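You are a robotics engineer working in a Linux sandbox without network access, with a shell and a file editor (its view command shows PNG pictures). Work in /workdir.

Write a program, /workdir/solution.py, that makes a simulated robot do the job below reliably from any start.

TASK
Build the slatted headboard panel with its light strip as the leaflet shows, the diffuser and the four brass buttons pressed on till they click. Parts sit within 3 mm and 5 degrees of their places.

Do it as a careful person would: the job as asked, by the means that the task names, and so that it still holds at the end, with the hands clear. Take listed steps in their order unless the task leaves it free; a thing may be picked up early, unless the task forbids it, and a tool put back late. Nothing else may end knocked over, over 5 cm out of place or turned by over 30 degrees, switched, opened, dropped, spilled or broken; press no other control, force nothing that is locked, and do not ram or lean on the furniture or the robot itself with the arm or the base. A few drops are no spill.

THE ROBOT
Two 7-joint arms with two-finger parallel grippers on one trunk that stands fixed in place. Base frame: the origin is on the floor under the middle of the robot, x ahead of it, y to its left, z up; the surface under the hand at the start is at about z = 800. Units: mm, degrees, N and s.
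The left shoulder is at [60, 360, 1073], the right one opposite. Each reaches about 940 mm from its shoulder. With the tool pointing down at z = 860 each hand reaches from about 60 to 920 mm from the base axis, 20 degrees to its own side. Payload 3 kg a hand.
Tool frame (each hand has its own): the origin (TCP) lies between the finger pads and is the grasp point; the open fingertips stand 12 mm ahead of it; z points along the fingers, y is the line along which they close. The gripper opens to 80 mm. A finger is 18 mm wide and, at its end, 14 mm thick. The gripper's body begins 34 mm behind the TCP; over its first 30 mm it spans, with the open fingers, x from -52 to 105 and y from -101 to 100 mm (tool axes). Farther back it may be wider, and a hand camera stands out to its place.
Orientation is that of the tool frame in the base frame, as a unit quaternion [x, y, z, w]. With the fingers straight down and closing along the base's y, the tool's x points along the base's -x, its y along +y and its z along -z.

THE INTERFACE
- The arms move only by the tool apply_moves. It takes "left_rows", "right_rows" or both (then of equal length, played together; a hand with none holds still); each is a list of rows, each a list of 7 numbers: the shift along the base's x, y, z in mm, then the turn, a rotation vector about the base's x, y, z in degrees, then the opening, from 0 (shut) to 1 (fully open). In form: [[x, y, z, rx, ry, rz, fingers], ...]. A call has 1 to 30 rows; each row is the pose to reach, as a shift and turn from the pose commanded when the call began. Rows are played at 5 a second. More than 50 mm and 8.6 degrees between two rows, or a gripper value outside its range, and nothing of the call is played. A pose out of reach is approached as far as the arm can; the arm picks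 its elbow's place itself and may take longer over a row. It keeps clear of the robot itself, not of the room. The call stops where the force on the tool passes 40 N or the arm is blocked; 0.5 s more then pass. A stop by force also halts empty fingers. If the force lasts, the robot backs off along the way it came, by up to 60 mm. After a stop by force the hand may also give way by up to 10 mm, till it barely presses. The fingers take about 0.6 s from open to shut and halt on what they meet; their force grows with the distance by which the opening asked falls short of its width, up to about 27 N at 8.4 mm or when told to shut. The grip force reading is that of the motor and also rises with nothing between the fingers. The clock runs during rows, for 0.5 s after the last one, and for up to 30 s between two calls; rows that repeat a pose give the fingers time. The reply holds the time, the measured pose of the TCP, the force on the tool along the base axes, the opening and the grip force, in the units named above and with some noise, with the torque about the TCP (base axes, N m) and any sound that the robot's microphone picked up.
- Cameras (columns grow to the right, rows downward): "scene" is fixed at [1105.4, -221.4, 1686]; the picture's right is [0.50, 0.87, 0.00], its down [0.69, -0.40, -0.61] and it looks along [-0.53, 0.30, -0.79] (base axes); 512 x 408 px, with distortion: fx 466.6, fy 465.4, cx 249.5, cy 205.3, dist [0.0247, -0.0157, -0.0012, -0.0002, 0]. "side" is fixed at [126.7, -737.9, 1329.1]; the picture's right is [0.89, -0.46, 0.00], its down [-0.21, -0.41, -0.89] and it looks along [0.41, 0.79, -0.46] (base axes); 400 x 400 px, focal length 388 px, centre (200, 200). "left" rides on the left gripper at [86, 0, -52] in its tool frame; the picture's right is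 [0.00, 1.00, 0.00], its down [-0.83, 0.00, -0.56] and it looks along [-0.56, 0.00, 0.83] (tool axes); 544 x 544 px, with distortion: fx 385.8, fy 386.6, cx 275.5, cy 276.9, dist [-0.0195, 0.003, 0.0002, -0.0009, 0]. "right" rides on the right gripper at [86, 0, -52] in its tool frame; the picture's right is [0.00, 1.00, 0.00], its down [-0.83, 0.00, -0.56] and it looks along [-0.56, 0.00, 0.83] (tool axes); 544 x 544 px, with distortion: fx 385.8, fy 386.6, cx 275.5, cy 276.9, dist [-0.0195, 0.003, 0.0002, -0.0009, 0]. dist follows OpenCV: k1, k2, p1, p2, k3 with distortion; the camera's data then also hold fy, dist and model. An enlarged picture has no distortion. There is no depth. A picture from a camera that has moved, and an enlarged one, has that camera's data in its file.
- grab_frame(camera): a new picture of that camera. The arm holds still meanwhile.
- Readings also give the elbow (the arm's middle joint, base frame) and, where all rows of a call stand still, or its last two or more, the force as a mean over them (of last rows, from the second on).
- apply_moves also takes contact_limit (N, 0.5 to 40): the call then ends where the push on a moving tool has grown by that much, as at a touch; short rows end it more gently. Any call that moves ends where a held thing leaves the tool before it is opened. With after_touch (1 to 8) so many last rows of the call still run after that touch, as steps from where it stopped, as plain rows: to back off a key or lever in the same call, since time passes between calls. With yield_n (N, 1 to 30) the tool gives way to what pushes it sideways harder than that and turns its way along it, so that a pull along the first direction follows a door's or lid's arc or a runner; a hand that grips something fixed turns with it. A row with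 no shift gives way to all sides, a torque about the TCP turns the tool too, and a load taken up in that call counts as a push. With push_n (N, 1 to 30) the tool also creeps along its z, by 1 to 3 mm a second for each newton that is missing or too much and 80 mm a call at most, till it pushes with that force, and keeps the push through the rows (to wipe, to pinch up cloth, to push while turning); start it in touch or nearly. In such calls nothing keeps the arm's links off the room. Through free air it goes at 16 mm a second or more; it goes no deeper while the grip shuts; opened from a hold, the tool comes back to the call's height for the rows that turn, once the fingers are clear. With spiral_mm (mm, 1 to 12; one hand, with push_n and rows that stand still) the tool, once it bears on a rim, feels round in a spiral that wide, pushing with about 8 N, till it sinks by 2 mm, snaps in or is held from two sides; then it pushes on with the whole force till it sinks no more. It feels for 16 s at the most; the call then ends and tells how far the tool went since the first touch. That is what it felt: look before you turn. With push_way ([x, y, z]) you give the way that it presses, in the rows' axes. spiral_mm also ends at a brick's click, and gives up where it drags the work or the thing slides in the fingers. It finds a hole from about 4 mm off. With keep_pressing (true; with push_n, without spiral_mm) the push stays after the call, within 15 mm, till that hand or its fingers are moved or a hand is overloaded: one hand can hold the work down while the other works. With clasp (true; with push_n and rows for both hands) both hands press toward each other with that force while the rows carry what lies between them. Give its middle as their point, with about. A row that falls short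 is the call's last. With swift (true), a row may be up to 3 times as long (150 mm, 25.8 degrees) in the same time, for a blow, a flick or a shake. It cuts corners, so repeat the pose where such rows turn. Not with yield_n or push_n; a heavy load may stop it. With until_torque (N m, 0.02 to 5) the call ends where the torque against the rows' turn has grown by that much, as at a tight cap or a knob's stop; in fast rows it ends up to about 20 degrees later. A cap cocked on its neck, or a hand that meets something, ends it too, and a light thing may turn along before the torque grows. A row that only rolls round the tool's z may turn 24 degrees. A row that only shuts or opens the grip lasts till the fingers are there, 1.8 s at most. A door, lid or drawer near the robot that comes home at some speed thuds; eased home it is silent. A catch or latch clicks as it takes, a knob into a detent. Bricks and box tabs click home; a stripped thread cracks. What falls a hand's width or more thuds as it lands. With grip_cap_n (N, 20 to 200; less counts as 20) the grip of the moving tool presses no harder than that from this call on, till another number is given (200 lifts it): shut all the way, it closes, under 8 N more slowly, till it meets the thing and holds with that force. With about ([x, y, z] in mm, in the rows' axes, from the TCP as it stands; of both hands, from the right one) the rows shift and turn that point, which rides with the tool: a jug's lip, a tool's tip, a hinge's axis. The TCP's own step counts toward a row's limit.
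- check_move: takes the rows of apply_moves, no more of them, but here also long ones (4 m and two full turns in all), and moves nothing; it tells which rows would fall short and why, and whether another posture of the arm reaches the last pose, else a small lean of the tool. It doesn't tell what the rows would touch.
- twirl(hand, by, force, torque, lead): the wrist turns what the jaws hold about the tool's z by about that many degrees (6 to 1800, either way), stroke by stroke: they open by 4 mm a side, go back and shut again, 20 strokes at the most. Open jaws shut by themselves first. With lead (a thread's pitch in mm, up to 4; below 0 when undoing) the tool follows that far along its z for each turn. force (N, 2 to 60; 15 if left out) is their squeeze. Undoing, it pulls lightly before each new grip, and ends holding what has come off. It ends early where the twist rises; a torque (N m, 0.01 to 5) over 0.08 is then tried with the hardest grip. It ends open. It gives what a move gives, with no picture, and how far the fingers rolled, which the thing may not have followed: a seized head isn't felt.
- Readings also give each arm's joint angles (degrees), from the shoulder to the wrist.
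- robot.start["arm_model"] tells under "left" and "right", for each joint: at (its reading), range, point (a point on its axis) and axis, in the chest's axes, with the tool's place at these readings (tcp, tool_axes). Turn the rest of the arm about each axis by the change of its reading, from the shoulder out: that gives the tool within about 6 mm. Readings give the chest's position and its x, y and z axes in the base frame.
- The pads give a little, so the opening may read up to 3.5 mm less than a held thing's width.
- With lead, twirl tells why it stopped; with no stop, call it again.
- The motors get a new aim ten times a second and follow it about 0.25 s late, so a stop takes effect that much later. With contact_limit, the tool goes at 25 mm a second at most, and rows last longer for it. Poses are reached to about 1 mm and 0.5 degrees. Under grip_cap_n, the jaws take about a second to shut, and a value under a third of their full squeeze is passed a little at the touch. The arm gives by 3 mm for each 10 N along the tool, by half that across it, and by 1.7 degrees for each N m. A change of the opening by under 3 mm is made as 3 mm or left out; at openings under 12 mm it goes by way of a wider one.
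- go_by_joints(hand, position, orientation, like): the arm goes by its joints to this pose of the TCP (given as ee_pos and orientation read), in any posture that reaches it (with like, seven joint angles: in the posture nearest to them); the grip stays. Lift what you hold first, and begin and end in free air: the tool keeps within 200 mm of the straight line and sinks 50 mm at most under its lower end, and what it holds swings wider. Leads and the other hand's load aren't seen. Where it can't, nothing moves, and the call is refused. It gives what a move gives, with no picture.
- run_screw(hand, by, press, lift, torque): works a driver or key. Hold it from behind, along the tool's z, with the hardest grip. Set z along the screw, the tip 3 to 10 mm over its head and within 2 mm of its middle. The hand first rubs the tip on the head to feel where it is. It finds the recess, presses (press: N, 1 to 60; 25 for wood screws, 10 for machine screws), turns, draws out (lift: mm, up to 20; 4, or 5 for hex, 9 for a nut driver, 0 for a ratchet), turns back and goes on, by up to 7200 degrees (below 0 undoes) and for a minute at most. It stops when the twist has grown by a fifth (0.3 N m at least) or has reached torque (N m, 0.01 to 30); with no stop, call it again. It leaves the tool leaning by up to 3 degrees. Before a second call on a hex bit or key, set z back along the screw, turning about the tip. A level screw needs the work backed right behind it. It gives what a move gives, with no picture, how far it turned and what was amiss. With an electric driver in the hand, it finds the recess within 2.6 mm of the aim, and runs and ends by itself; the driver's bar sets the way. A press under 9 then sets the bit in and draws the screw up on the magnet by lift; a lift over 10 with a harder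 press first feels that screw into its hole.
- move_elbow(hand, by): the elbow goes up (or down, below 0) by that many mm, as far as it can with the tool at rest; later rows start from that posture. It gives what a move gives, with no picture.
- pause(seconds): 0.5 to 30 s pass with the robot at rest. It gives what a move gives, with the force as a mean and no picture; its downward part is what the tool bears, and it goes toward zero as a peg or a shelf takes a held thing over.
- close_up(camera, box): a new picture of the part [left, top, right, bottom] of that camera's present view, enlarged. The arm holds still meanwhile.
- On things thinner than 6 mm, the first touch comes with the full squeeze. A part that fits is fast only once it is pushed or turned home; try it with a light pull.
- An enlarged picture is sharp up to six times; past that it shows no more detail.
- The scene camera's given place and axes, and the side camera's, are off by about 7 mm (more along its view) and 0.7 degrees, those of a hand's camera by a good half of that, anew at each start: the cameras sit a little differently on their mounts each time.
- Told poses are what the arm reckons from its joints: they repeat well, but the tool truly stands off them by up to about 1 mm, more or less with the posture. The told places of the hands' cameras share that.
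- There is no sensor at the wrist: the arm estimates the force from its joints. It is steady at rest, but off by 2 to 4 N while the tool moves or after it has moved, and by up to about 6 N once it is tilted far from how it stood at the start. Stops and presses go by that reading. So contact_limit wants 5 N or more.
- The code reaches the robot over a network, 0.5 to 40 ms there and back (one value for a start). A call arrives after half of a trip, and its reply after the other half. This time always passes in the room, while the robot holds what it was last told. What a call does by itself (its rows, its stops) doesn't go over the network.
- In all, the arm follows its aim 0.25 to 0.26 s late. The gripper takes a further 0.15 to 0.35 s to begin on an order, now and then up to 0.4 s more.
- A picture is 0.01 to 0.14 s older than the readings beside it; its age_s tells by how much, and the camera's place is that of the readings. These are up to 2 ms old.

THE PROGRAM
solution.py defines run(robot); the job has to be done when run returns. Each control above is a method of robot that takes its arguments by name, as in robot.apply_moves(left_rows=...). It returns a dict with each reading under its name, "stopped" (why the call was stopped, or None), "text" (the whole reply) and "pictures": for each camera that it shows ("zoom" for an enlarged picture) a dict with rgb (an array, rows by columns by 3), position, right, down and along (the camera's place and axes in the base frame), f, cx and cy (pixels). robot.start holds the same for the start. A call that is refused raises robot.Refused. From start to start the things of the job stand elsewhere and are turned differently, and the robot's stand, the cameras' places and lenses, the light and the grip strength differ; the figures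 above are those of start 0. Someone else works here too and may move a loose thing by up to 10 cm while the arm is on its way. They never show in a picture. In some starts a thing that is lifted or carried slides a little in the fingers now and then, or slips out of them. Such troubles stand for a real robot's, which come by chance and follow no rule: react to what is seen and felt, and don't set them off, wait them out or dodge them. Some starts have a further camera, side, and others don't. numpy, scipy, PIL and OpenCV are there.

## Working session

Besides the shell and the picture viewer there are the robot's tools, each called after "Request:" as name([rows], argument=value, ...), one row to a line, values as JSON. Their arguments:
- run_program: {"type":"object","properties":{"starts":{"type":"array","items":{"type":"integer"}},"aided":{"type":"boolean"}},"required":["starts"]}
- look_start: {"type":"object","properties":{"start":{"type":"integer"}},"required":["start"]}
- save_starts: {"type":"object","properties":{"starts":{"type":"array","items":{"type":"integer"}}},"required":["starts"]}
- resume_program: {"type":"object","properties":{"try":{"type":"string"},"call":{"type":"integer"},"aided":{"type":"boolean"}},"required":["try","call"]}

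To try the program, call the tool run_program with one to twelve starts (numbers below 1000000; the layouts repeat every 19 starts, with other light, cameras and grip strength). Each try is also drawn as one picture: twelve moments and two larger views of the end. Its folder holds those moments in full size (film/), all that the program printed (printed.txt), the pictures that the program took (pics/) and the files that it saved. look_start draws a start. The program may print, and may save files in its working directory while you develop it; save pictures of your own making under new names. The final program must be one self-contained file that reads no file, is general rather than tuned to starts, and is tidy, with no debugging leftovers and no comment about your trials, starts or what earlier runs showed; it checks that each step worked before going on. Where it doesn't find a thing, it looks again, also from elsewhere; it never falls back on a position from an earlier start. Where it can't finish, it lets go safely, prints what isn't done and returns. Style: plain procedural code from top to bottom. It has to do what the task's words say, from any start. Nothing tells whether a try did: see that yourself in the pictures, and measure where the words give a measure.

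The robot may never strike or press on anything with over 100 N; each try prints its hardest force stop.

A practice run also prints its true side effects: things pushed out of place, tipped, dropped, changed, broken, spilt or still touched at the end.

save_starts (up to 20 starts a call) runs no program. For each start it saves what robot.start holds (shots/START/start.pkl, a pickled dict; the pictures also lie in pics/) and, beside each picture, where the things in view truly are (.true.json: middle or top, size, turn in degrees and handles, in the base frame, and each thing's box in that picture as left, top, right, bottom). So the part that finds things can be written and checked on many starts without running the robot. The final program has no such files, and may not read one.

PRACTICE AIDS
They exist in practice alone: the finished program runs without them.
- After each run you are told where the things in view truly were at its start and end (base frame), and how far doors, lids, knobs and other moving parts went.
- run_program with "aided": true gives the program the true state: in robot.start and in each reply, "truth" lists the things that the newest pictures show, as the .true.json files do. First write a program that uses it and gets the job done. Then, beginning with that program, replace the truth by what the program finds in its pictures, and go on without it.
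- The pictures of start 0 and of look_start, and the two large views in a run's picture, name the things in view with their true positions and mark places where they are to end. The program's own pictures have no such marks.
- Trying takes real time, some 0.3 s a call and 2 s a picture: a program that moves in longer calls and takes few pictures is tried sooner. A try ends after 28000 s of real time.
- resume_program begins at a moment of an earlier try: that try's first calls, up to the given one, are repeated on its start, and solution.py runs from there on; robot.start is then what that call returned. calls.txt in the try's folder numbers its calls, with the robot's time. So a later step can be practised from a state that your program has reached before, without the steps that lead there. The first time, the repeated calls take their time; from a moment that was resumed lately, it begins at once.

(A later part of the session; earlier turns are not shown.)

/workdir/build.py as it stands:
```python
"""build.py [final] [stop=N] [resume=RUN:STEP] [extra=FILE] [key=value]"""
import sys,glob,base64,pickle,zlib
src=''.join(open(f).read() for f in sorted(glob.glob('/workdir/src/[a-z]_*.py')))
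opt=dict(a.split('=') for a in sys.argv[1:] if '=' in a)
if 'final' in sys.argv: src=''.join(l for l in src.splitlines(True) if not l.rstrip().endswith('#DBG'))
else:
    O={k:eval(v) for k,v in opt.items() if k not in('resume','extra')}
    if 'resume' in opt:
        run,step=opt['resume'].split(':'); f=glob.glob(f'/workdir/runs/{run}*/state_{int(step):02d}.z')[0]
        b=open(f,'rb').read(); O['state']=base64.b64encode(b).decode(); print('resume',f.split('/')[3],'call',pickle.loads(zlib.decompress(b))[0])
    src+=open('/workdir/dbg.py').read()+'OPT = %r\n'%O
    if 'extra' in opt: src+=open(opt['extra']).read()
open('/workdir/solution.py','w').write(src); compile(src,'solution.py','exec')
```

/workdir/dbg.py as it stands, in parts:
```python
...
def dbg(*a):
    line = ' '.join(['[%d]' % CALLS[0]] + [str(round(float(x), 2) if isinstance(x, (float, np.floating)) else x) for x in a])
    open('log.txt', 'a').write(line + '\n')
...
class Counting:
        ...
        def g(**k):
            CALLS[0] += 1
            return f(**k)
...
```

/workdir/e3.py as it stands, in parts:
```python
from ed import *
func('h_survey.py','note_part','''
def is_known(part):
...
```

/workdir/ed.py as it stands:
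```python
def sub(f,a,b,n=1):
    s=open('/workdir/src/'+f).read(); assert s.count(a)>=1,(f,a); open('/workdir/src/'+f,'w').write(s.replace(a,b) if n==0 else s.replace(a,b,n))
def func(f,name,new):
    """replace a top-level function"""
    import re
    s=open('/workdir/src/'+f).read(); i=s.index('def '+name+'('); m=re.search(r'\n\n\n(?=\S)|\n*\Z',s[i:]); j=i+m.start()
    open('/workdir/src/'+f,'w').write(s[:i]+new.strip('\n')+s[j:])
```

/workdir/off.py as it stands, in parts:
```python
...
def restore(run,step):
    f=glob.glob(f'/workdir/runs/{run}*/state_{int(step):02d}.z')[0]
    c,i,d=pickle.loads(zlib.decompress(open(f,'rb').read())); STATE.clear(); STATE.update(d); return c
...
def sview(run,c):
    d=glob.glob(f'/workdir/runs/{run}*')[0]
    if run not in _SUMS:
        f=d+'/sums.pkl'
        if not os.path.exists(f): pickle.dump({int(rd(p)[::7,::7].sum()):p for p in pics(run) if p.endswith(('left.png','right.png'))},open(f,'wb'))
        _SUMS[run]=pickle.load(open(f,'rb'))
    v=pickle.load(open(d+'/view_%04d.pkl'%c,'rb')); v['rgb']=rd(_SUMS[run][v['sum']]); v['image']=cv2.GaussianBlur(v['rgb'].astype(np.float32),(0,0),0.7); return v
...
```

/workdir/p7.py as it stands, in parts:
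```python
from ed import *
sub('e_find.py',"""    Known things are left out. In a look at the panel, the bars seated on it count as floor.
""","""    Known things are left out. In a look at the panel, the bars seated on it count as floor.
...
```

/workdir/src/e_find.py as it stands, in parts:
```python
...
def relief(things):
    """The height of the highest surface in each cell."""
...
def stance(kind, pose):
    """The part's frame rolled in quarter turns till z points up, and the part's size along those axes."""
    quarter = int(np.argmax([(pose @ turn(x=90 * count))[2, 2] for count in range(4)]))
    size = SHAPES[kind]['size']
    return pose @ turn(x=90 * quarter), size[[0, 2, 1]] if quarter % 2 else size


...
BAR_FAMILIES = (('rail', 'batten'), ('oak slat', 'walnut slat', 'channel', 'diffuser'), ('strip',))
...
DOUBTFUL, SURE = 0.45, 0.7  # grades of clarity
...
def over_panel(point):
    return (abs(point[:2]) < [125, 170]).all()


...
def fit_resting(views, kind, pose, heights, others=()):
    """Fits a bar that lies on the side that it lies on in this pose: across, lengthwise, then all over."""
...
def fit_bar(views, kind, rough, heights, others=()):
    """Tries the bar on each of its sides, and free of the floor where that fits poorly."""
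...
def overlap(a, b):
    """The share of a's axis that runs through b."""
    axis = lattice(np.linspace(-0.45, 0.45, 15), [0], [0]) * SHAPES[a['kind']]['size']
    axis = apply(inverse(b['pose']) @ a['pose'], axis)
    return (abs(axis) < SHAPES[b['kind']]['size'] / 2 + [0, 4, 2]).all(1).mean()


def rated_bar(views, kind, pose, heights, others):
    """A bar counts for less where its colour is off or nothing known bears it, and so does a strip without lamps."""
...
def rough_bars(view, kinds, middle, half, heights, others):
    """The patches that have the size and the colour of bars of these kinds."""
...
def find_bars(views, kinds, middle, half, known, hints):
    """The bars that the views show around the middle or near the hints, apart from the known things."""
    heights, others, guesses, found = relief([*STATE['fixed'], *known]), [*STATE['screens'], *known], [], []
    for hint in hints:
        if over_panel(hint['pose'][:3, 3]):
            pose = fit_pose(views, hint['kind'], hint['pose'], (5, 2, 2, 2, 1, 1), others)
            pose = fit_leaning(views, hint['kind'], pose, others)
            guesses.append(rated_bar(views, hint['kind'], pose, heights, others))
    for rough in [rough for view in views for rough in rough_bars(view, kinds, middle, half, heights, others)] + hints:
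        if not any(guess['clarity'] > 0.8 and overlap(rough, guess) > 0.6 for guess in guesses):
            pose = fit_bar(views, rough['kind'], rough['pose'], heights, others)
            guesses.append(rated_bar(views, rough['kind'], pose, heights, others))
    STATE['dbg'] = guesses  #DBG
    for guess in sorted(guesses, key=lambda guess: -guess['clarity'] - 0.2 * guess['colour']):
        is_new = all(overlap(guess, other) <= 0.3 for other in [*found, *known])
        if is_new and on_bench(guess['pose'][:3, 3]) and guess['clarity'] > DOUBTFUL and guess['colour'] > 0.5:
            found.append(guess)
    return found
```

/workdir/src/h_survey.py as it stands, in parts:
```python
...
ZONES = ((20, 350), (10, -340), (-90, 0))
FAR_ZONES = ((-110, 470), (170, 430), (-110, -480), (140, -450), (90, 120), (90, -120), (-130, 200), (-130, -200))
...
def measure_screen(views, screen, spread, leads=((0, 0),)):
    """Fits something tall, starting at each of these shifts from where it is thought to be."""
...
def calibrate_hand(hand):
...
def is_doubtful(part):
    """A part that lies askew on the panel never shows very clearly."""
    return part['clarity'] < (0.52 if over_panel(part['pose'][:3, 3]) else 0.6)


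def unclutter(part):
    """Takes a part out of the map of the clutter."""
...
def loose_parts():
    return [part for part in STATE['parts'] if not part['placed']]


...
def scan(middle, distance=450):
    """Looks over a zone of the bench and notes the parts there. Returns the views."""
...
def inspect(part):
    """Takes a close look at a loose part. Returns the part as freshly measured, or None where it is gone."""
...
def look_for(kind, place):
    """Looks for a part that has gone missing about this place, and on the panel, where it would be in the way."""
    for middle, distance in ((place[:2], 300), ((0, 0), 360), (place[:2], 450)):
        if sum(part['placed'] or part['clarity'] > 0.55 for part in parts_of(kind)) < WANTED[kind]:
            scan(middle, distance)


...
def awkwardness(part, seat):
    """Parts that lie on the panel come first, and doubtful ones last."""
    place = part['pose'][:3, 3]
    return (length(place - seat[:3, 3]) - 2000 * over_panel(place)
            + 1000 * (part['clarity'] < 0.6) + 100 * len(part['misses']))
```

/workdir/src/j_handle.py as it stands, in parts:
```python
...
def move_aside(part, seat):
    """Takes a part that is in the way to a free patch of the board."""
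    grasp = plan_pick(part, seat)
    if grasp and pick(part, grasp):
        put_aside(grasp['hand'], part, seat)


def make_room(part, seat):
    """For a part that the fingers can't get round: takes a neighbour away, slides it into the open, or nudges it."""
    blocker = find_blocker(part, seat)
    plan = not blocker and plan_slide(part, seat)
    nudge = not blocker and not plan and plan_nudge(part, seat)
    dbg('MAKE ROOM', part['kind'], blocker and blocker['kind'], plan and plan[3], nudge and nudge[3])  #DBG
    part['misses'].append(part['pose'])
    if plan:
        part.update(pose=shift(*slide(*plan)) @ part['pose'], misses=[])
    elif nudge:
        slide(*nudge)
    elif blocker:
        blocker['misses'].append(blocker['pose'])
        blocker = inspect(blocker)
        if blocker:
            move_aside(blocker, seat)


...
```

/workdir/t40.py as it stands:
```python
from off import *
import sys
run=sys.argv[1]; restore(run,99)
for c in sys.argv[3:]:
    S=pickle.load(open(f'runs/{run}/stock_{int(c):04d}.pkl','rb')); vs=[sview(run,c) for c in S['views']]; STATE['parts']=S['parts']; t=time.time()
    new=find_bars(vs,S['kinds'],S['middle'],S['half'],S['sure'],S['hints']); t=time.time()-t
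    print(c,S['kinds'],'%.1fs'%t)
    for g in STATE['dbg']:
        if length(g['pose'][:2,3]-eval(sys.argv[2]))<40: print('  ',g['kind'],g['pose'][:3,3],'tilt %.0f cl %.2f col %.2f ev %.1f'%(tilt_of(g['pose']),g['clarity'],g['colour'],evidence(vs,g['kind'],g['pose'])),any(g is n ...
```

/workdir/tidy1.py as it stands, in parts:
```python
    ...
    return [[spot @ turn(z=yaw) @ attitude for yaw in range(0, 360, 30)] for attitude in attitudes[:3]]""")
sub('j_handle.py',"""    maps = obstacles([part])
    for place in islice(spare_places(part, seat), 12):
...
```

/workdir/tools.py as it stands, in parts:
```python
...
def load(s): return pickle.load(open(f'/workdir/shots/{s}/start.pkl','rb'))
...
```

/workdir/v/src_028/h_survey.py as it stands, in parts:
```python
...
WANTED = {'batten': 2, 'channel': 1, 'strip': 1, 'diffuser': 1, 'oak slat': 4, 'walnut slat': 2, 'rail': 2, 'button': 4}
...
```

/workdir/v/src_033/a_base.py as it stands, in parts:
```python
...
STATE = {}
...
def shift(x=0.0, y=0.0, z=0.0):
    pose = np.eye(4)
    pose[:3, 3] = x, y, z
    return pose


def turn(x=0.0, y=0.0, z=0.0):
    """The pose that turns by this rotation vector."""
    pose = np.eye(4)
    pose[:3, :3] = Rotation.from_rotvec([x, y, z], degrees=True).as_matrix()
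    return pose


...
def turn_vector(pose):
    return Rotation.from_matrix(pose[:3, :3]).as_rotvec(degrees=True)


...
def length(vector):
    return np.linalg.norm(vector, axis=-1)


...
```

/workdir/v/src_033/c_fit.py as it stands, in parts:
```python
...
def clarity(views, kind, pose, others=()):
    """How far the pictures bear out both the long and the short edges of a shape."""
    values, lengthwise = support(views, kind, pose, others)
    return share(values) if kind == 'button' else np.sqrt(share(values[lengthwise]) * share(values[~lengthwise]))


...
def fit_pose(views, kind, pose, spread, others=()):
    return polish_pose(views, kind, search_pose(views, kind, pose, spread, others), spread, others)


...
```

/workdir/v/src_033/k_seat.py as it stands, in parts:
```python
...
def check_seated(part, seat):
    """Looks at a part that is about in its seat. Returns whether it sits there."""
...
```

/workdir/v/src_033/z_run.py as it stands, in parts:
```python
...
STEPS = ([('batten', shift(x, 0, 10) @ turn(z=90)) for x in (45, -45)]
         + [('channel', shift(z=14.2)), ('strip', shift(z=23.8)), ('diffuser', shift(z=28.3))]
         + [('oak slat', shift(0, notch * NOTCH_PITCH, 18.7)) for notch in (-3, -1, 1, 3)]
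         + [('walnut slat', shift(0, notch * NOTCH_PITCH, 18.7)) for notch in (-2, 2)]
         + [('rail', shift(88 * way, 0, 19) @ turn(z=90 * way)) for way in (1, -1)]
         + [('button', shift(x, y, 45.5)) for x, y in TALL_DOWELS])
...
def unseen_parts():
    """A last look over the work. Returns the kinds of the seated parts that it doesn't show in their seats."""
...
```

View /workdir/v/a.png

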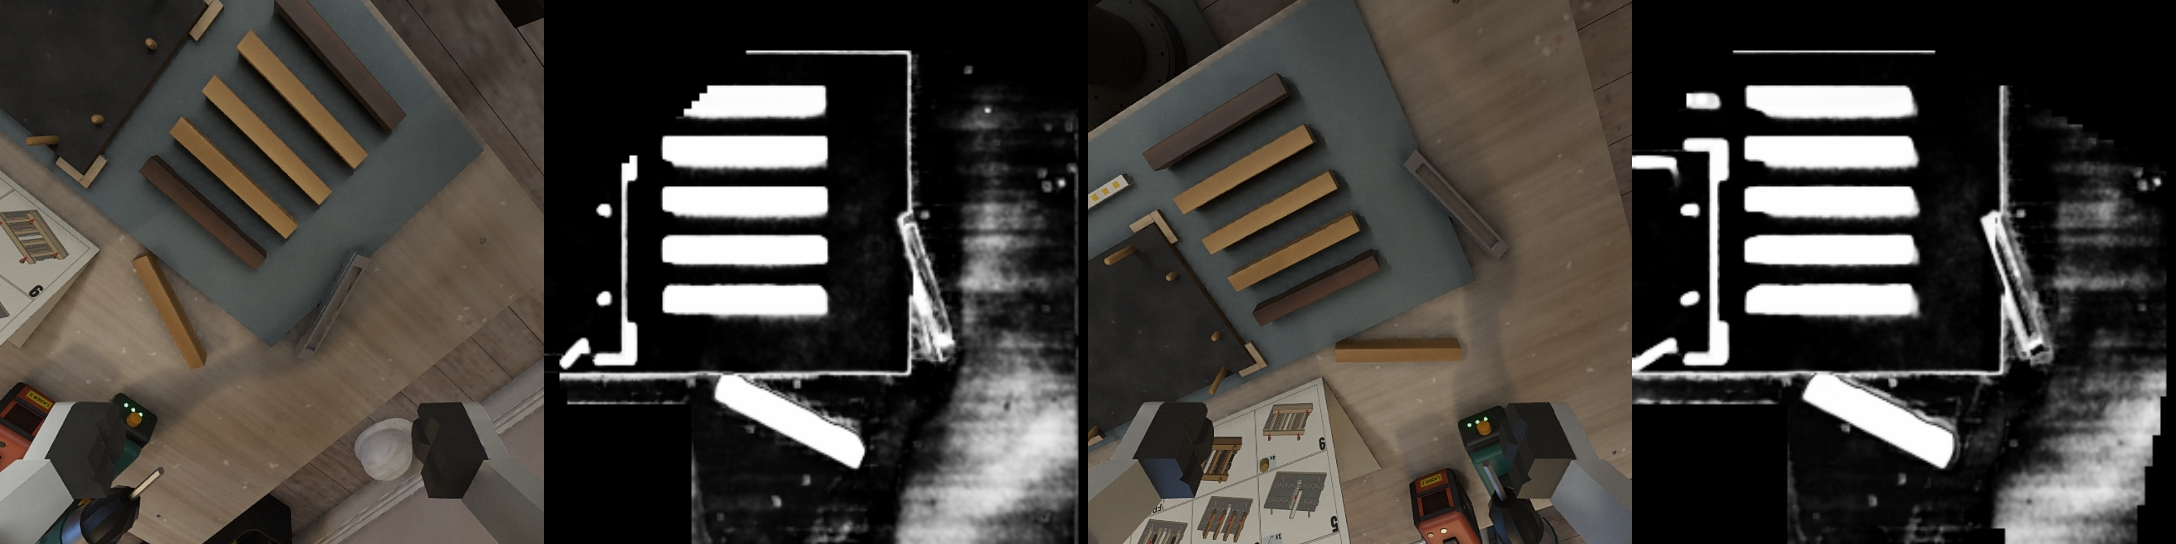

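```bash
cd /workdir; export OMP_NUM_THREADS=1; cat > t51.py <<'EOF'
from off import *
import sys
run=sys.argv[1]; restore(run,0)
for c in sys.argv[3:]:
    S=pickle.load(open(f'runs/{run}/stock_{int(c):04d}.pkl','rb')); vs=[sview(run,c) for c in S['views']]; STATE['parts']=S['parts']
    H=relief([*STATE['fixed'],*S['sure']]); others=[*STATE['screens'],*S['sure']]
    true=shift(33.9,460.7,-5.5)@turn(z=20)
    for r in (14,-14): 
        p=fit_pose(vs,'channel',true@turn(x=r)@turn(y=5),(2,2,2,4,2,1)); g=rated_bar(vs,'channel',p,H,others); print('true',p[:3,3],turn_vector(turn(z=-20)@p),g['clarity'],g['colour'],clarity(vs,'channel',p))
    for v in vs:
      for rough in rough_bars(v,['channel'],S['middle'],S['half'],H,others):
        if length(rough['pose'][:2,3]-eval(sys.argv[2]))<40:
            print('rough',rough['pose'][:3,3],turn_vector(turn(z=-20)@rough['pose']))
            for roll in (0,90,-90,180):
                p=fit_resting(vs,'channel',stance('channel',rough['pose'])[0]@turn(x=roll),H,others); print('   ',roll,p[:3,3],turn_vector(turn(z=-20)@p),clarity(vs,'channel',p,others))
            p=fit_bar(vs,'channel',rough['pose'],H,others); g=rated_bar(vs,'channel',p,H,others); print('  fit',p[:3,3],turn_vector(turn(z=-20)@p),g['clarity'],g['colour'],clarity(vs,'channel',p))
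EOF
python t51.py 033_start146 "(35,460)" 23 137 174 251
```

```text
true [ 33.45 465.5  -10.82] [16.12  5.3  -0.77] 0.6065877064567822 0.6206729 0.6588525748106624
true [ 33.94 460.89  -6.15] [-13.35   5.32   0.65] 0.5666158062324403 0.56994736 0.6513219342381088
rough [ 37.91 464.3   -6.34] [-11.85   5.31  -2.63]
    0 [ 33.93 460.89  -6.13] [-13.33   5.31   0.64] 0.6504272454169107
    90 [ 32.68 461.86  -4.75] [89.08  4.71 -4.49] 0.6450234659725004
    -90 [ 35.1  457.57  -6.34] [-112.63    3.69    5.4 ] 0.5201087618217359
    180 [ 38.04 462.54  -7.88] [165.8    1.19  -8.5 ] 0.5077887994155861
  fit [ 33.97 460.91  -6.2 ] [-13.36   5.29   0.64] 0.5670706432406071 0.570434 0.6514803560517138
rough [ 42.32 466.29  -6.66] [-11.91   5.18  -1.32]
    0 [ 33.91 460.88  -6.13] [-13.31   5.35   0.65] 0.6511426538000553
    90 [ 46.09 466.74  -5.93] [89.29  4.32 -4.16] 0.5743445215655673
    -90 [ 35.07 457.57  -6.33] [-112.57    3.7     5.41] 0.5226398803635149
    180 [ 34.15 461.    -6.87] [165.98   0.97  -7.78] 0.5351676870473356
  fit [ 33.89 460.87  -6.05] [-13.29   5.4    0.67] 0.5667432871574232 0.56925607 0.6519865672737245
true [ 33.86 465.43  -9.94] [16.24  4.66 -0.78] 0.6206388414706381 0.6183092 0.6758495216450803
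true [ 33.74 460.73  -5.3 ] [-12.79   5.23   0.63] 0.5678829819077891 0.573156 0.6503797427786018
rough [ 37.91 464.3   -6.34] [-11.85   5.31  -2.63]
    0 [ 33.76 460.78  -5.32] [-12.51   5.19   0.6 ] 0.6494530249651375
    90 [ 32.28 461.58  -3.92] [89.03  5.34 -4.66] 0.6391061299294657
    -90 [ 37.71 463.26  -5.96] [-91.32   4.71   5.16] 0.6404359397875923
    180 [ 38.13 463.18  -5.41] [171.19   0.66  -5.45] 0.5572571732711282
  fit [ 33.83 460.83  -5.42] [-12.45   5.06   0.57] 0.568352397182286 0.5742295 0.6501180790528516
rough [ 42.33 466.28  -6.66] [-11.91   5.18  -1.33]
    0 [ 33.78 460.79  -5.36] [-12.49   5.18   0.6 ] 0.6497776636021217
    90 [ 37.51 463.82  -7.19] [86.37  4.55 -4.1 ] 0.5871100036050565
    -90 [ 34.86 457.08  -5.25] [-113.06    3.75    5.66] 0.5295421864144356
    180 [ 33.81 460.94  -6.28] [167.38   1.16  -8.03] 0.5344857853601385
  fit [ 33.83 460.81  -5.46] [-12.61   5.07   0.57] 0.568483725787688 0.574194 0.6502946815973945
true [ 33.9 460.7  -5.5] [13.99  4.98  0.61] 0.0 0.0 0.0
true [ 33.9 460.7  -5.5] [-13.99   4.98  -0.61] 0.0 0.0 0.0
true [ 35.04 465.62  -9.71] [16.13  5.54 -0.91] 0.5423889392749391 0.5587085 0.6316333642096176
true [ 33.84 460.06  -5.05] [-15.74   5.25   0.73] 0.6848658203191649 0.5602014 0.7961691362857621
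rough [ 45.76 470.07  -6.85] [-9.04  4.91  1.46]
    0 [ 33.88 460.07  -5.1 ] [-15.75   5.24   0.73] 0.7965028934255154
    90 [ 47.55 470.62  -5.15] [89.23  3.99 -3.87] 0.5560235656993283
    -90 [ 47.47 465.54  -8.89] [-110.56    3.75    4.87] 0.5561062894457233
    180 [ 42.61 463.41  -5.84] [163.26   1.21  -8.19] 0.6044160465703811
  fit [ 33.88 460.07  -5.1 ] [-15.75   5.24   0.73] 0.6851821634517492 0.5602381 0.7965028934255154
```

```bash
cd /workdir; export OMP_NUM_THREADS=1; python t40.py 033_start146 "(35,460)" 23 137 213; python - <<'EOF'
from off import *
for c in (23,137,213):
    S=pickle.load(open(f'runs/033_start146/stock_{c:04d}.pkl','rb'))
    print([(g['kind'],g['pose'][:3,3].round(),round(float(g['clarity']),2),round(float(g['colour']),2)) for g in S['found']])
EOF
```

```text
23 ['batten', 'channel', 'strip', 'diffuser', 'oak slat', 'walnut slat', 'rail', 'button'] 29.3s
   walnut slat [ 31.28 463.8   -8.59] tilt 10 cl 0.54 col 0.72 ev 9.8 False
   channel [ 33.91 460.88  -6.12] tilt 14 cl 0.57 col 0.57 ev 70.5 False
   strip [ 36.65 464.07 -12.18] tilt 174 cl 0.40 col 0.36 ev 44.3 False
   walnut slat [ 31.32 465.96  -5.78] tilt 91 cl 0.59 col 0.74 ev 24.1 True
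   channel [ 33.9  460.87  -6.05] tilt 14 cl 0.57 col 0.57 ev 70.4 False
137 ['channel', 'diffuser', 'oak slat', 'walnut slat'] 14.6s
   walnut slat [ 31.36 465.66  -5.4 ] tilt 91 cl 0.60 col 0.74 ev 27.4 False
   channel [ 33.82 460.83  -5.39] tilt 13 cl 0.57 col 0.57 ev 73.8 False
   walnut slat [ 31.21 465.59  -5.12] tilt 91 cl 0.60 col 0.74 ev 27.4 True
   channel [ 33.77 460.81  -5.34] tilt 13 cl 0.57 col 0.57 ev 73.5 False
213 ['channel', 'diffuser', 'oak slat', 'walnut slat'] 17.9s
[('oak slat', array([-56., 275.,   1.]), 0.92, 0.99), ('oak slat', array([-108.,  275.,    2.]), 0.91, 0.99), ('oak slat', array([175., 322., -11.]), 0.85, 0.92), ('walnut slat', array([ 45., 275.,   2.]), 0.86, 0.85), ('oak slat', array([ -6., 275.,   1.]), 0.83, 0.97), ('walnut slat', array([-159.,  275.,    2.]), 0.85, 0.87), ('walnut slat', array([ 31., 466.,  -6.]), 0.59, 0.74), ('strip', array([115.,  79.,  34.]), 0.49, 0.61)]
[('oak slat', array([-56., 275.,   2.]), 0.93, 0.99), ('oak slat', array([-108.,  275.,    1.]), 0.93, 0.99), ('oak slat', array([ -6., 275.,   2.]), 0.86, 0.97), ('walnut slat', array([ 45., 275.,   2.]), 0.87, 0.86), ('oak slat', array([175., 322., -10.]), 0.83, 0.92), ('walnut slat', array([-159.,  275.,    1.]), 0.82, 0.87), ('walnut slat', array([ 31., 466.,  -5.]), 0.6, 0.74)]
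[('diffuser', array([-158.,  -87.,   -7.]), 0.96, 1.0), ('oak slat', array([-108.,  276.,    2.]), 0.93, 0.98), ('oak slat', array([-56., 276.,   2.]), 0.93, 0.98), ('oak slat', array([ -5., 276.,   2.]), 0.87, 0.98), ('walnut slat', array([ 45., 276.,   2.]), 0.91, 0.77), ('walnut slat', array([-159.,  276.,    2.]), 0.84, 0.98), ('oak slat', array([175., 323., -10.]), 0.77, 0.99)]
```

```bash
cd /workdir; export OMP_NUM_THREADS=1; cat > e5.py <<'EOF'
from ed import *
sub('e_find.py','''        is_new = all(overlap(guess, other) <= 0.3 for other in [*found, *known])
''','''        likelier = [other for other in [*found, *known] if other['placed'] or other['clarity'] > guess['clarity']]
        is_new = (all(overlap(guess, other) <= 0.3 for other in [*found, *known])
                  and sum(other['kind'] == guess['kind'] for other in likelier) < WANTED[guess['kind']])
''')
func('h_survey.py','locate','''
def search(kind, zone, distance=450):
    """Scans a zone afresh: the part may have been taken for a like one, or something else for the part."""
    family = next((family for family in BAR_FAMILIES if kind in family), (kind,))
    for other in loose_parts():
        if other['kind'] in family:
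            other['clarity'] = min(other['clarity'], SURE)
    scan(zone, distance)


def locate(kind, seat):
    """A loose part of this kind, freshly measured, or None. A doubtful one is taken only after a full search."""
    zones = [None] + [(zone, 450) for zone in ZONES] + [(zone, 320) for zone in FAR_ZONES]
    for zone in zones:
        if zone:
            search(kind, *zone)
        last = zone is zones[-1]
        for _ in range(WANTED[kind] + 1):
            loose = [part for part in loose_parts() if part['kind'] == kind and (last or 'passed over' not in part)]
            if not loose:
                break
            known = min(loose, key=lambda part: awkwardness(part, seat))
            was_there = over_panel(known['pose'][:3, 3]) or known['clarity'] > 0.55
            part = inspect(known)
            if part and (last or part['misses'] or not is_doubtful(part)):
                unclutter(part)
                return part
            if part:
                dbg('PASSED OVER')  #DBG
                part['passed over'] = True
            elif was_there:
                look_for(kind, known['pose'][:3, 3])
    return None
''')
sub('j_handle.py','''        if blocker:
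            move_aside(blocker, seat)
''','''        if blocker:
            move_aside(blocker, seat)
    else:
        for zone in ZONES:
            search(part['kind'], zone)
''')
sub('j_handle.py','''    """For a part that the fingers can't get round: takes a neighbour away, slides it into the open, or nudges it."""''',
'''    """For a part that the fingers can't get round: takes a neighbour away, slides it into the open, or nudges it.

    Where none of that can be done, it may not be the part at all, and the bench is searched again.
    """''')
EOF
python e5.py; python t40.py 033_start146 "(35,460)" 23;  python t40.py 033_start160 "(135,146)" 23 150; grep -n "def calibrate" -A40 src/d_panel.py; cat t41.py
```

```text
23 ['batten', 'channel', 'strip', 'diffuser', 'oak slat', 'walnut slat', 'rail', 'button'] 36.2s
   walnut slat [ 31.28 463.8   -8.59] tilt 10 cl 0.54 col 0.72 ev 9.8 False
   channel [ 33.91 460.88  -6.12] tilt 14 cl 0.57 col 0.57 ev 70.5 True
   strip [ 36.65 464.07 -12.18] tilt 174 cl 0.40 col 0.36 ev 44.3 False
   walnut slat [ 31.32 465.96  -5.78] tilt 91 cl 0.59 col 0.74 ev 24.1 False
   channel [ 33.9  460.87  -6.05] tilt 14 cl 0.57 col 0.57 ev 70.4 False
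24:def calibrate(hand, views, panel):
25-    """Finds how the hand's camera sits on its mount, and the panel's pose as this hand reckons it."""
26-    poses = [fit_pose([view], 'panel', panel, (6, 6, 4, 0.4, 0.4, 0.8)) for view in views]
27-    good = [support([view], 'panel', pose)[0].sum() > 60 for view, pose in zip(views, poses)]
28-    views, poses = ([item for item, keep in zip(items, good) if keep] for items in (views, poses))
29-    if len(views) < 3:
30-        return None
31-    mount, place, wobble = [6, 6, 6, 0.6, 0.6, 0.6], [20, 20, 5, 0.02, 0.02, 3], [0.3, 0.3, 0.3, 0.04, 0.04, 0.04]
32-    spread = np.array(mount + place + wobble * len(views))
33-    values = np.zeros(len(spread))
34-
35-    def relative(values, index):
36-        eye = views[index]['told'] @ twist(values[:6] + values[12 + 6 * index:18 + 6 * index])
37-        return inverse(eye) @ panel @ twist(values[6:12])
38-
39-    def offsets(values, traces):
40-        moved = [pixels(trace['view'], apply(relative(values, index), trace['points'])) - trace['spots']
41-                 for index, trace in enumerate(traces)]
42-        return (np.vstack(moved) * np.vstack([trace['normal'] for trace in traces])).sum(1)
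43-
44-    for band in (1.5, 1.5, 1):
45-        traces = [trace_edges(view, 'panel', pose, band) for view, pose in zip(views, poses)]
46-        seen, weight = np.hstack([nearest_crests(trace, band) for trace in traces])
47-        for noise in (5, 1.5, 0.5, 0.4):
48-            now = offsets(values, traces)
49-            slopes = np.stack([(offsets(values + 0.01 * step, traces) - now) / 0.01 for step in np.eye(len(values))], 1)
50-            miss = now - seen
51-            trust = weight / (noise ** 2 + miss ** 2) / 2
52-            values -= np.linalg.solve((slopes.T * trust) @ slopes + np.diag(spread ** -2.0),
53-                                      slopes.T @ (trust * miss) + values / spread ** 2)
54-        poses = [view['eye'] @ relative(values, index) for index, view in enumerate(views)]
55-    STATE['mount'][hand] = twist(values[:6])
56-    for view in views:
57-        view['eye'] = view['told'] @ STATE['mount'][hand]
58-    STATE['dbg'] = values, miss, weight  #DBG
59-    return panel @ twist(values[6:12])
60-
61-
# replay stock takes, compare with what was found then
from off import *
import sys
for run in sorted(os.path.basename(d) for a in sys.argv[1:] for d in glob.glob('runs/'+a+'*')):
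    restore(run,99); T=0;n=0
    for f in sorted(glob.glob(f'runs/{run}/stock_*.pkl'))[:9]:
        S=pickle.load(open(f,'rb'))
        if S['kinds'] in([],['button']): continue
        vs=[sview(run,c) for c in S['views']]; STATE['parts']=S['parts']; t=time.time()
        old=[g for g in S['found'] if g['kind']!='button']
        hints=[p for p in S['parts'] if not p['placed'] and p['clarity']<=SURE and p['kind']!='button' and not any(p is q for q in S['sure']+S['found'])]
        new=find_bars(vs,S['kinds'],S['middle'],S['half'],S['sure'],hints); T+=time.time()-t; n+=1
        d=lambda g:'%s(%d,%d,%d t%d|%.2f)'%(g['kind'][:3],*g['pose'][:3,3],tilt_of(g['pose']),g['clarity'])
        same=lambda a,b:a['kind']==b['kind'] and length(a['pose'][:3,3]-b['pose'][:3,3])<1.5 and abs(tilt_of(a['pose'])-tilt_of(b['pose']))<4 and abs(a['clarity']-b['clarity'])<.06
        A=[d(a) for a in old if not any(same(a,b) for b in new)]; B=[d(b) for b in new if not any(same(a,b) for a in old)]
        if A or B: print(run[-3:],f[-8:-4],'OLD',*A,'NEW',*B,flush=True)
    print(run,n,'%.0fs'%T,flush=True)Traceback (most recent call last):
  File "/workdir/t40.py", line 3, in <module>
    run=sys.argv[1]; restore(run,99)
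                     ~~~~~~~^^^^^^^^
  File "/workdir/off.py", line 35, in restore
    f=glob.glob(f'/workdir/runs/{run}*/state_{int(step):02d}.z')[0]
      ~~~~~~~~~~~~~~~~~~~~~~~~~~~~~~~~~~~~~~~~~~~~~~~~~~~~~~~~~~^^^
IndexError: list index out of range
```

```bash
cd /workdir; export OMP_NUM_THREADS=1; sed -i 's/restore(run,99)/restore(run,0)/' t40.py t41.py; python t40.py 033_start160 "(135,146)" 23 150 & cat > t52.py <<'EOF'
from off import *
import off
restore('033_start160',3)
off.look=lambda *a:[]
off.dbg_parts=lambda *a:None
p=[p for p in loose_parts() if p['kind']=='strip'][0]
print(inspect(p))
print(scan((0,0)))
b=[p for p in loose_parts() if p['kind']=='button'][0]
print(check_seated(b,STEPS[-1][1]), inspect(b))
o=[p for p in loose_parts() if p['kind']=='oak slat'][0]
print(check_seated(o,STEPS[5][1]), inspect(o))
print(unseen_parts())
measure_screen([],STATE['screens'][1],(4,15,20,2,0,0))
print(calibrate_hand('left'))
print(locate('strip',STEPS[3][1]))
EOF
python t52.py; wait
```

```text
GONE strip [134.61 147.81 -13.79]
None
[]
  assembly [0. 0. 0.] 0.0 0.0
  seated button [-243.15 -581.62  -63.06] [-21.15  17.75  49.29] 0.0 633.7429994628376
GONE button [-150.15 -471.62  -17.56]
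False None
  assembly [0. 0. 0.] 0.0 0.0
  seated oak slat [-56.19 383.13 -17.13] [-1.55 -1.6  90.02] 0.0 473.34475959518846
GONE oak slat [-56.19 275.13   1.57]
False None
  last look oak slat 0 0.0
  last look oak slat 0 0.0
  last look walnut slat 0 0.0
  last look oak slat 0 0.0
  last look walnut slat 0 0.0
  last look rail 0 0.0
  last look rail 0 0.0
  last look button 0 0.0
  last look diffuser 0 0.0
  last look batten 0 0.0
  last look button 0 0.0
  last look button 0 0.0
  last look batten 0 0.0
  last look channel 0 0.0
[]
drill [185.61 381.49 183.67] -0.1395962971555482 0.0
False
None
23 ['batten', 'channel', 'strip', 'diffuser', 'oak slat', 'walnut slat', 'rail', 'button'] 33.4s
150 ['strip', 'button'] 2.7s
   strip [142.63 145.96 -17.6 ] tilt 70 cl 0.62 col 0.69 ev 68.0 True
```

```bash
cd /workdir; export OMP_NUM_THREADS=1; python build.py resume=033_start163:10 at=340 stop=11
```

```text
resume 033_start163 call 325
```

Request:
resume_program(try="033_start163", call=340)

```text
start 163: the program ran to its end; ended at 803 s after 59 calls; force stops 0; side effects: none; picture: runs/034_start163/film.png
truly, at the start (base frame, mm): notched batten middle [502.0, -70.0, 822.0], turned 0.0 degrees; oak capping rail middle [502.0, -180.0, 831.0], turned 0.0 degrees; notched batten middle [502.0, -123.0, 822.0], turned 0.0 degrees; oak capping rail middle [502.0, -242.0, 831.0], turned 0.0 degrees; walnut slat middle [372.0, 405.0, 825.0], turned 0.0 degrees; oak slat middle [423.0, 405.0, 825.0], turned 0.0 degrees; oak slat middle [474.0, 405.0, 825.0], turned 0.0 degrees; oak slat middle [525.0, 405.0, 825.0], turned 0.0 degrees; walnut slat middle [708.0, 452.0, 810.0], turned 23.0 degrees; oak slat middle [627.0, 405.0, 825.0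], turned 0.0 degrees; aluminium light channel middle [502.0, 600.0, 809.0], turned -90.0 degrees; light strip middle [372.0, 218.0, 817.0], turned 0.0 degrees; opal diffuser middle [372.0, 42.0, 816.0], turned 0.0 degrees; brass cover button middle [474.0, -335.0, 807.0], turned 170.0 degrees; brass cover button middle [648.0, -297.0, 819.0], turned -53.0 degrees; brass cover button middle [688.0, -201.0, 807.0], turned 100.0 degrees
truly, at the end (base frame, mm): notched batten middle [576.0, 129.0, 834.0], turned -90.0 degrees; oak capping rail middle [502.0, -180.0, 831.0], turned 0.0 degrees; notched batten middle [486.0, 129.0, 834.0], turned -90.0 degrees; oak capping rail middle [502.0, -242.0, 831.0], turned 0.0 degrees; walnut slat middle [531.0, 58.0, 842.0], turned 90.0 degrees; oak slat middle [532.0, 238.0, 842.0], turned 90.0 degrees; oak slat middle [531.0, 94.0, 842.0], turned 90.0 degrees; oak slat middle [531.0, 21.0, 842.0], turned -90.0 degrees; walnut slat middle [532.0, 201.0, 842.0], turned 90.0 degrees; oak slat middle [531.0, 165.0, 842.0], turned 90.0 degrees; aluminium light channel middle [531.0, 129.0, 838.0], turned -90.0 degrees; light strip middle [531.0, 129.0, 847.0], turned 90.0 degrees; opal diffuser middle [531.0, 129.0, 852.0], turned 90.0 degrees; brass cover button middle [474.0, -335.0, 807.0], turned 170.0 degrees; brass cover button middle [648.0, -297.0, 819.0], turned -53.0 degrees; brass cover button middle [688.0, -201.0, 807.0], turned 100.0 degrees
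```

```bash
cd /workdir; cut -c1-200 runs/034_start163/log.txt | head -40
```

```text
[340] ==== step 10 walnut slat cpu 1
[344] inspect walnut slat [258.8 317.1 -13.8] yaw 106.4 tilt 90.7 clarity 0.81
[348] inspect walnut slat [258.4 316.9 -13.7] yaw 106.4 tilt 90.7 clarity 0.72
[348] MAKE ROOM walnut slat None [-73.61  42.5    0.  ] False
[348] WAY OUT [226. 359.  37.] [3, 11] [-8. -8.  0.]
[352] SLIDE [-73.61  42.5    0.  ] True touch 0.48 [-1.5, 1.1, 2.4]
[354] SHORT left [153. 419.   8.] 4.06 0.28 [] [13.3, 37.8, -30.4, 121.0, -11.7, -0.5, 49.1] 39.79
[355]   slid [-82.66  48.61   0.49] [-0.6, 0.2, 2.5]
[360] inspect walnut slat [176.6 365.9 -14.3] yaw 107.7 tilt 93.8 clarity 0.79
[360] POOR ROUTE left 63.79 [104. 396. 133.] [199. 298.  41.]
[362] pick walnut slat left cost 16.0 leeway 16 hold [68.1   0.   25.93] pitch 90.0 fix [-0.34 -0.17 -1.45] 0.37 support 0.74 70
[365]   miss [-0.16  0.2  -0.08]
[366]   gap 26.4 False
[368] POOR ROUTE left 48.61 [198. 297.  42.] [-161. -122.  148.]
[370]   hold change [-4.   -0.13  0.4 ] [-0.05  0.05  2.36] merit 0.67 20
[374] pick walnut slat right cost 0 leeway 18 hold [-35.83  -0.    15.  ] pitch 0.0 fix [ 3.16  2.69 -0.29] 1.97 support 0.73 94
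[377]   miss [-0.2  -0.07 -0.04]
[378]   gap 19.5 False
[383] UNWIND left False [-85.4, 52.5, 132.6, 141.7, -36.2, 81.5, -108.1] [36.1, -32.9, -1.5, 144.4, -1.0, 68.5, -139.7]
[386]   hold change [-0.47  0.73  0.61] [-0.87 -0.04  0.28] merit 0.71 20
[386]   assembly [1.15 0.64 0.5 ] -0.17 0.76
[389]   hover miss [-0.18  0.23]
[390]   lowered [-0.54 -0.13  0.34] [0.8, 0.7, 6.9] False
[396] UNWIND right False [88.7, 54.3, -60.1, 77.0, 46.9, 74.7, -62.5] [49.1, 36.9, 0.6, 79.7, -0.3, 63.3, -40.3]
[399]   assembly [ 1.62 -0.95  0.76] -0.04 0.78
[399]   seated walnut slat [ 0.21  0.6  -0.11] [ 2.19 -0.61 -0.29] 0.82 1.59
[399] ==== step 11 rail cpu 32
```

```bash
cd /workdir; export OMP_NUM_THREADS=1; python build.py final && python unused.py; awk 'length>120' solution.py; python build.py; cp -r src v/src_035
```

```text
unused top ['run']
```

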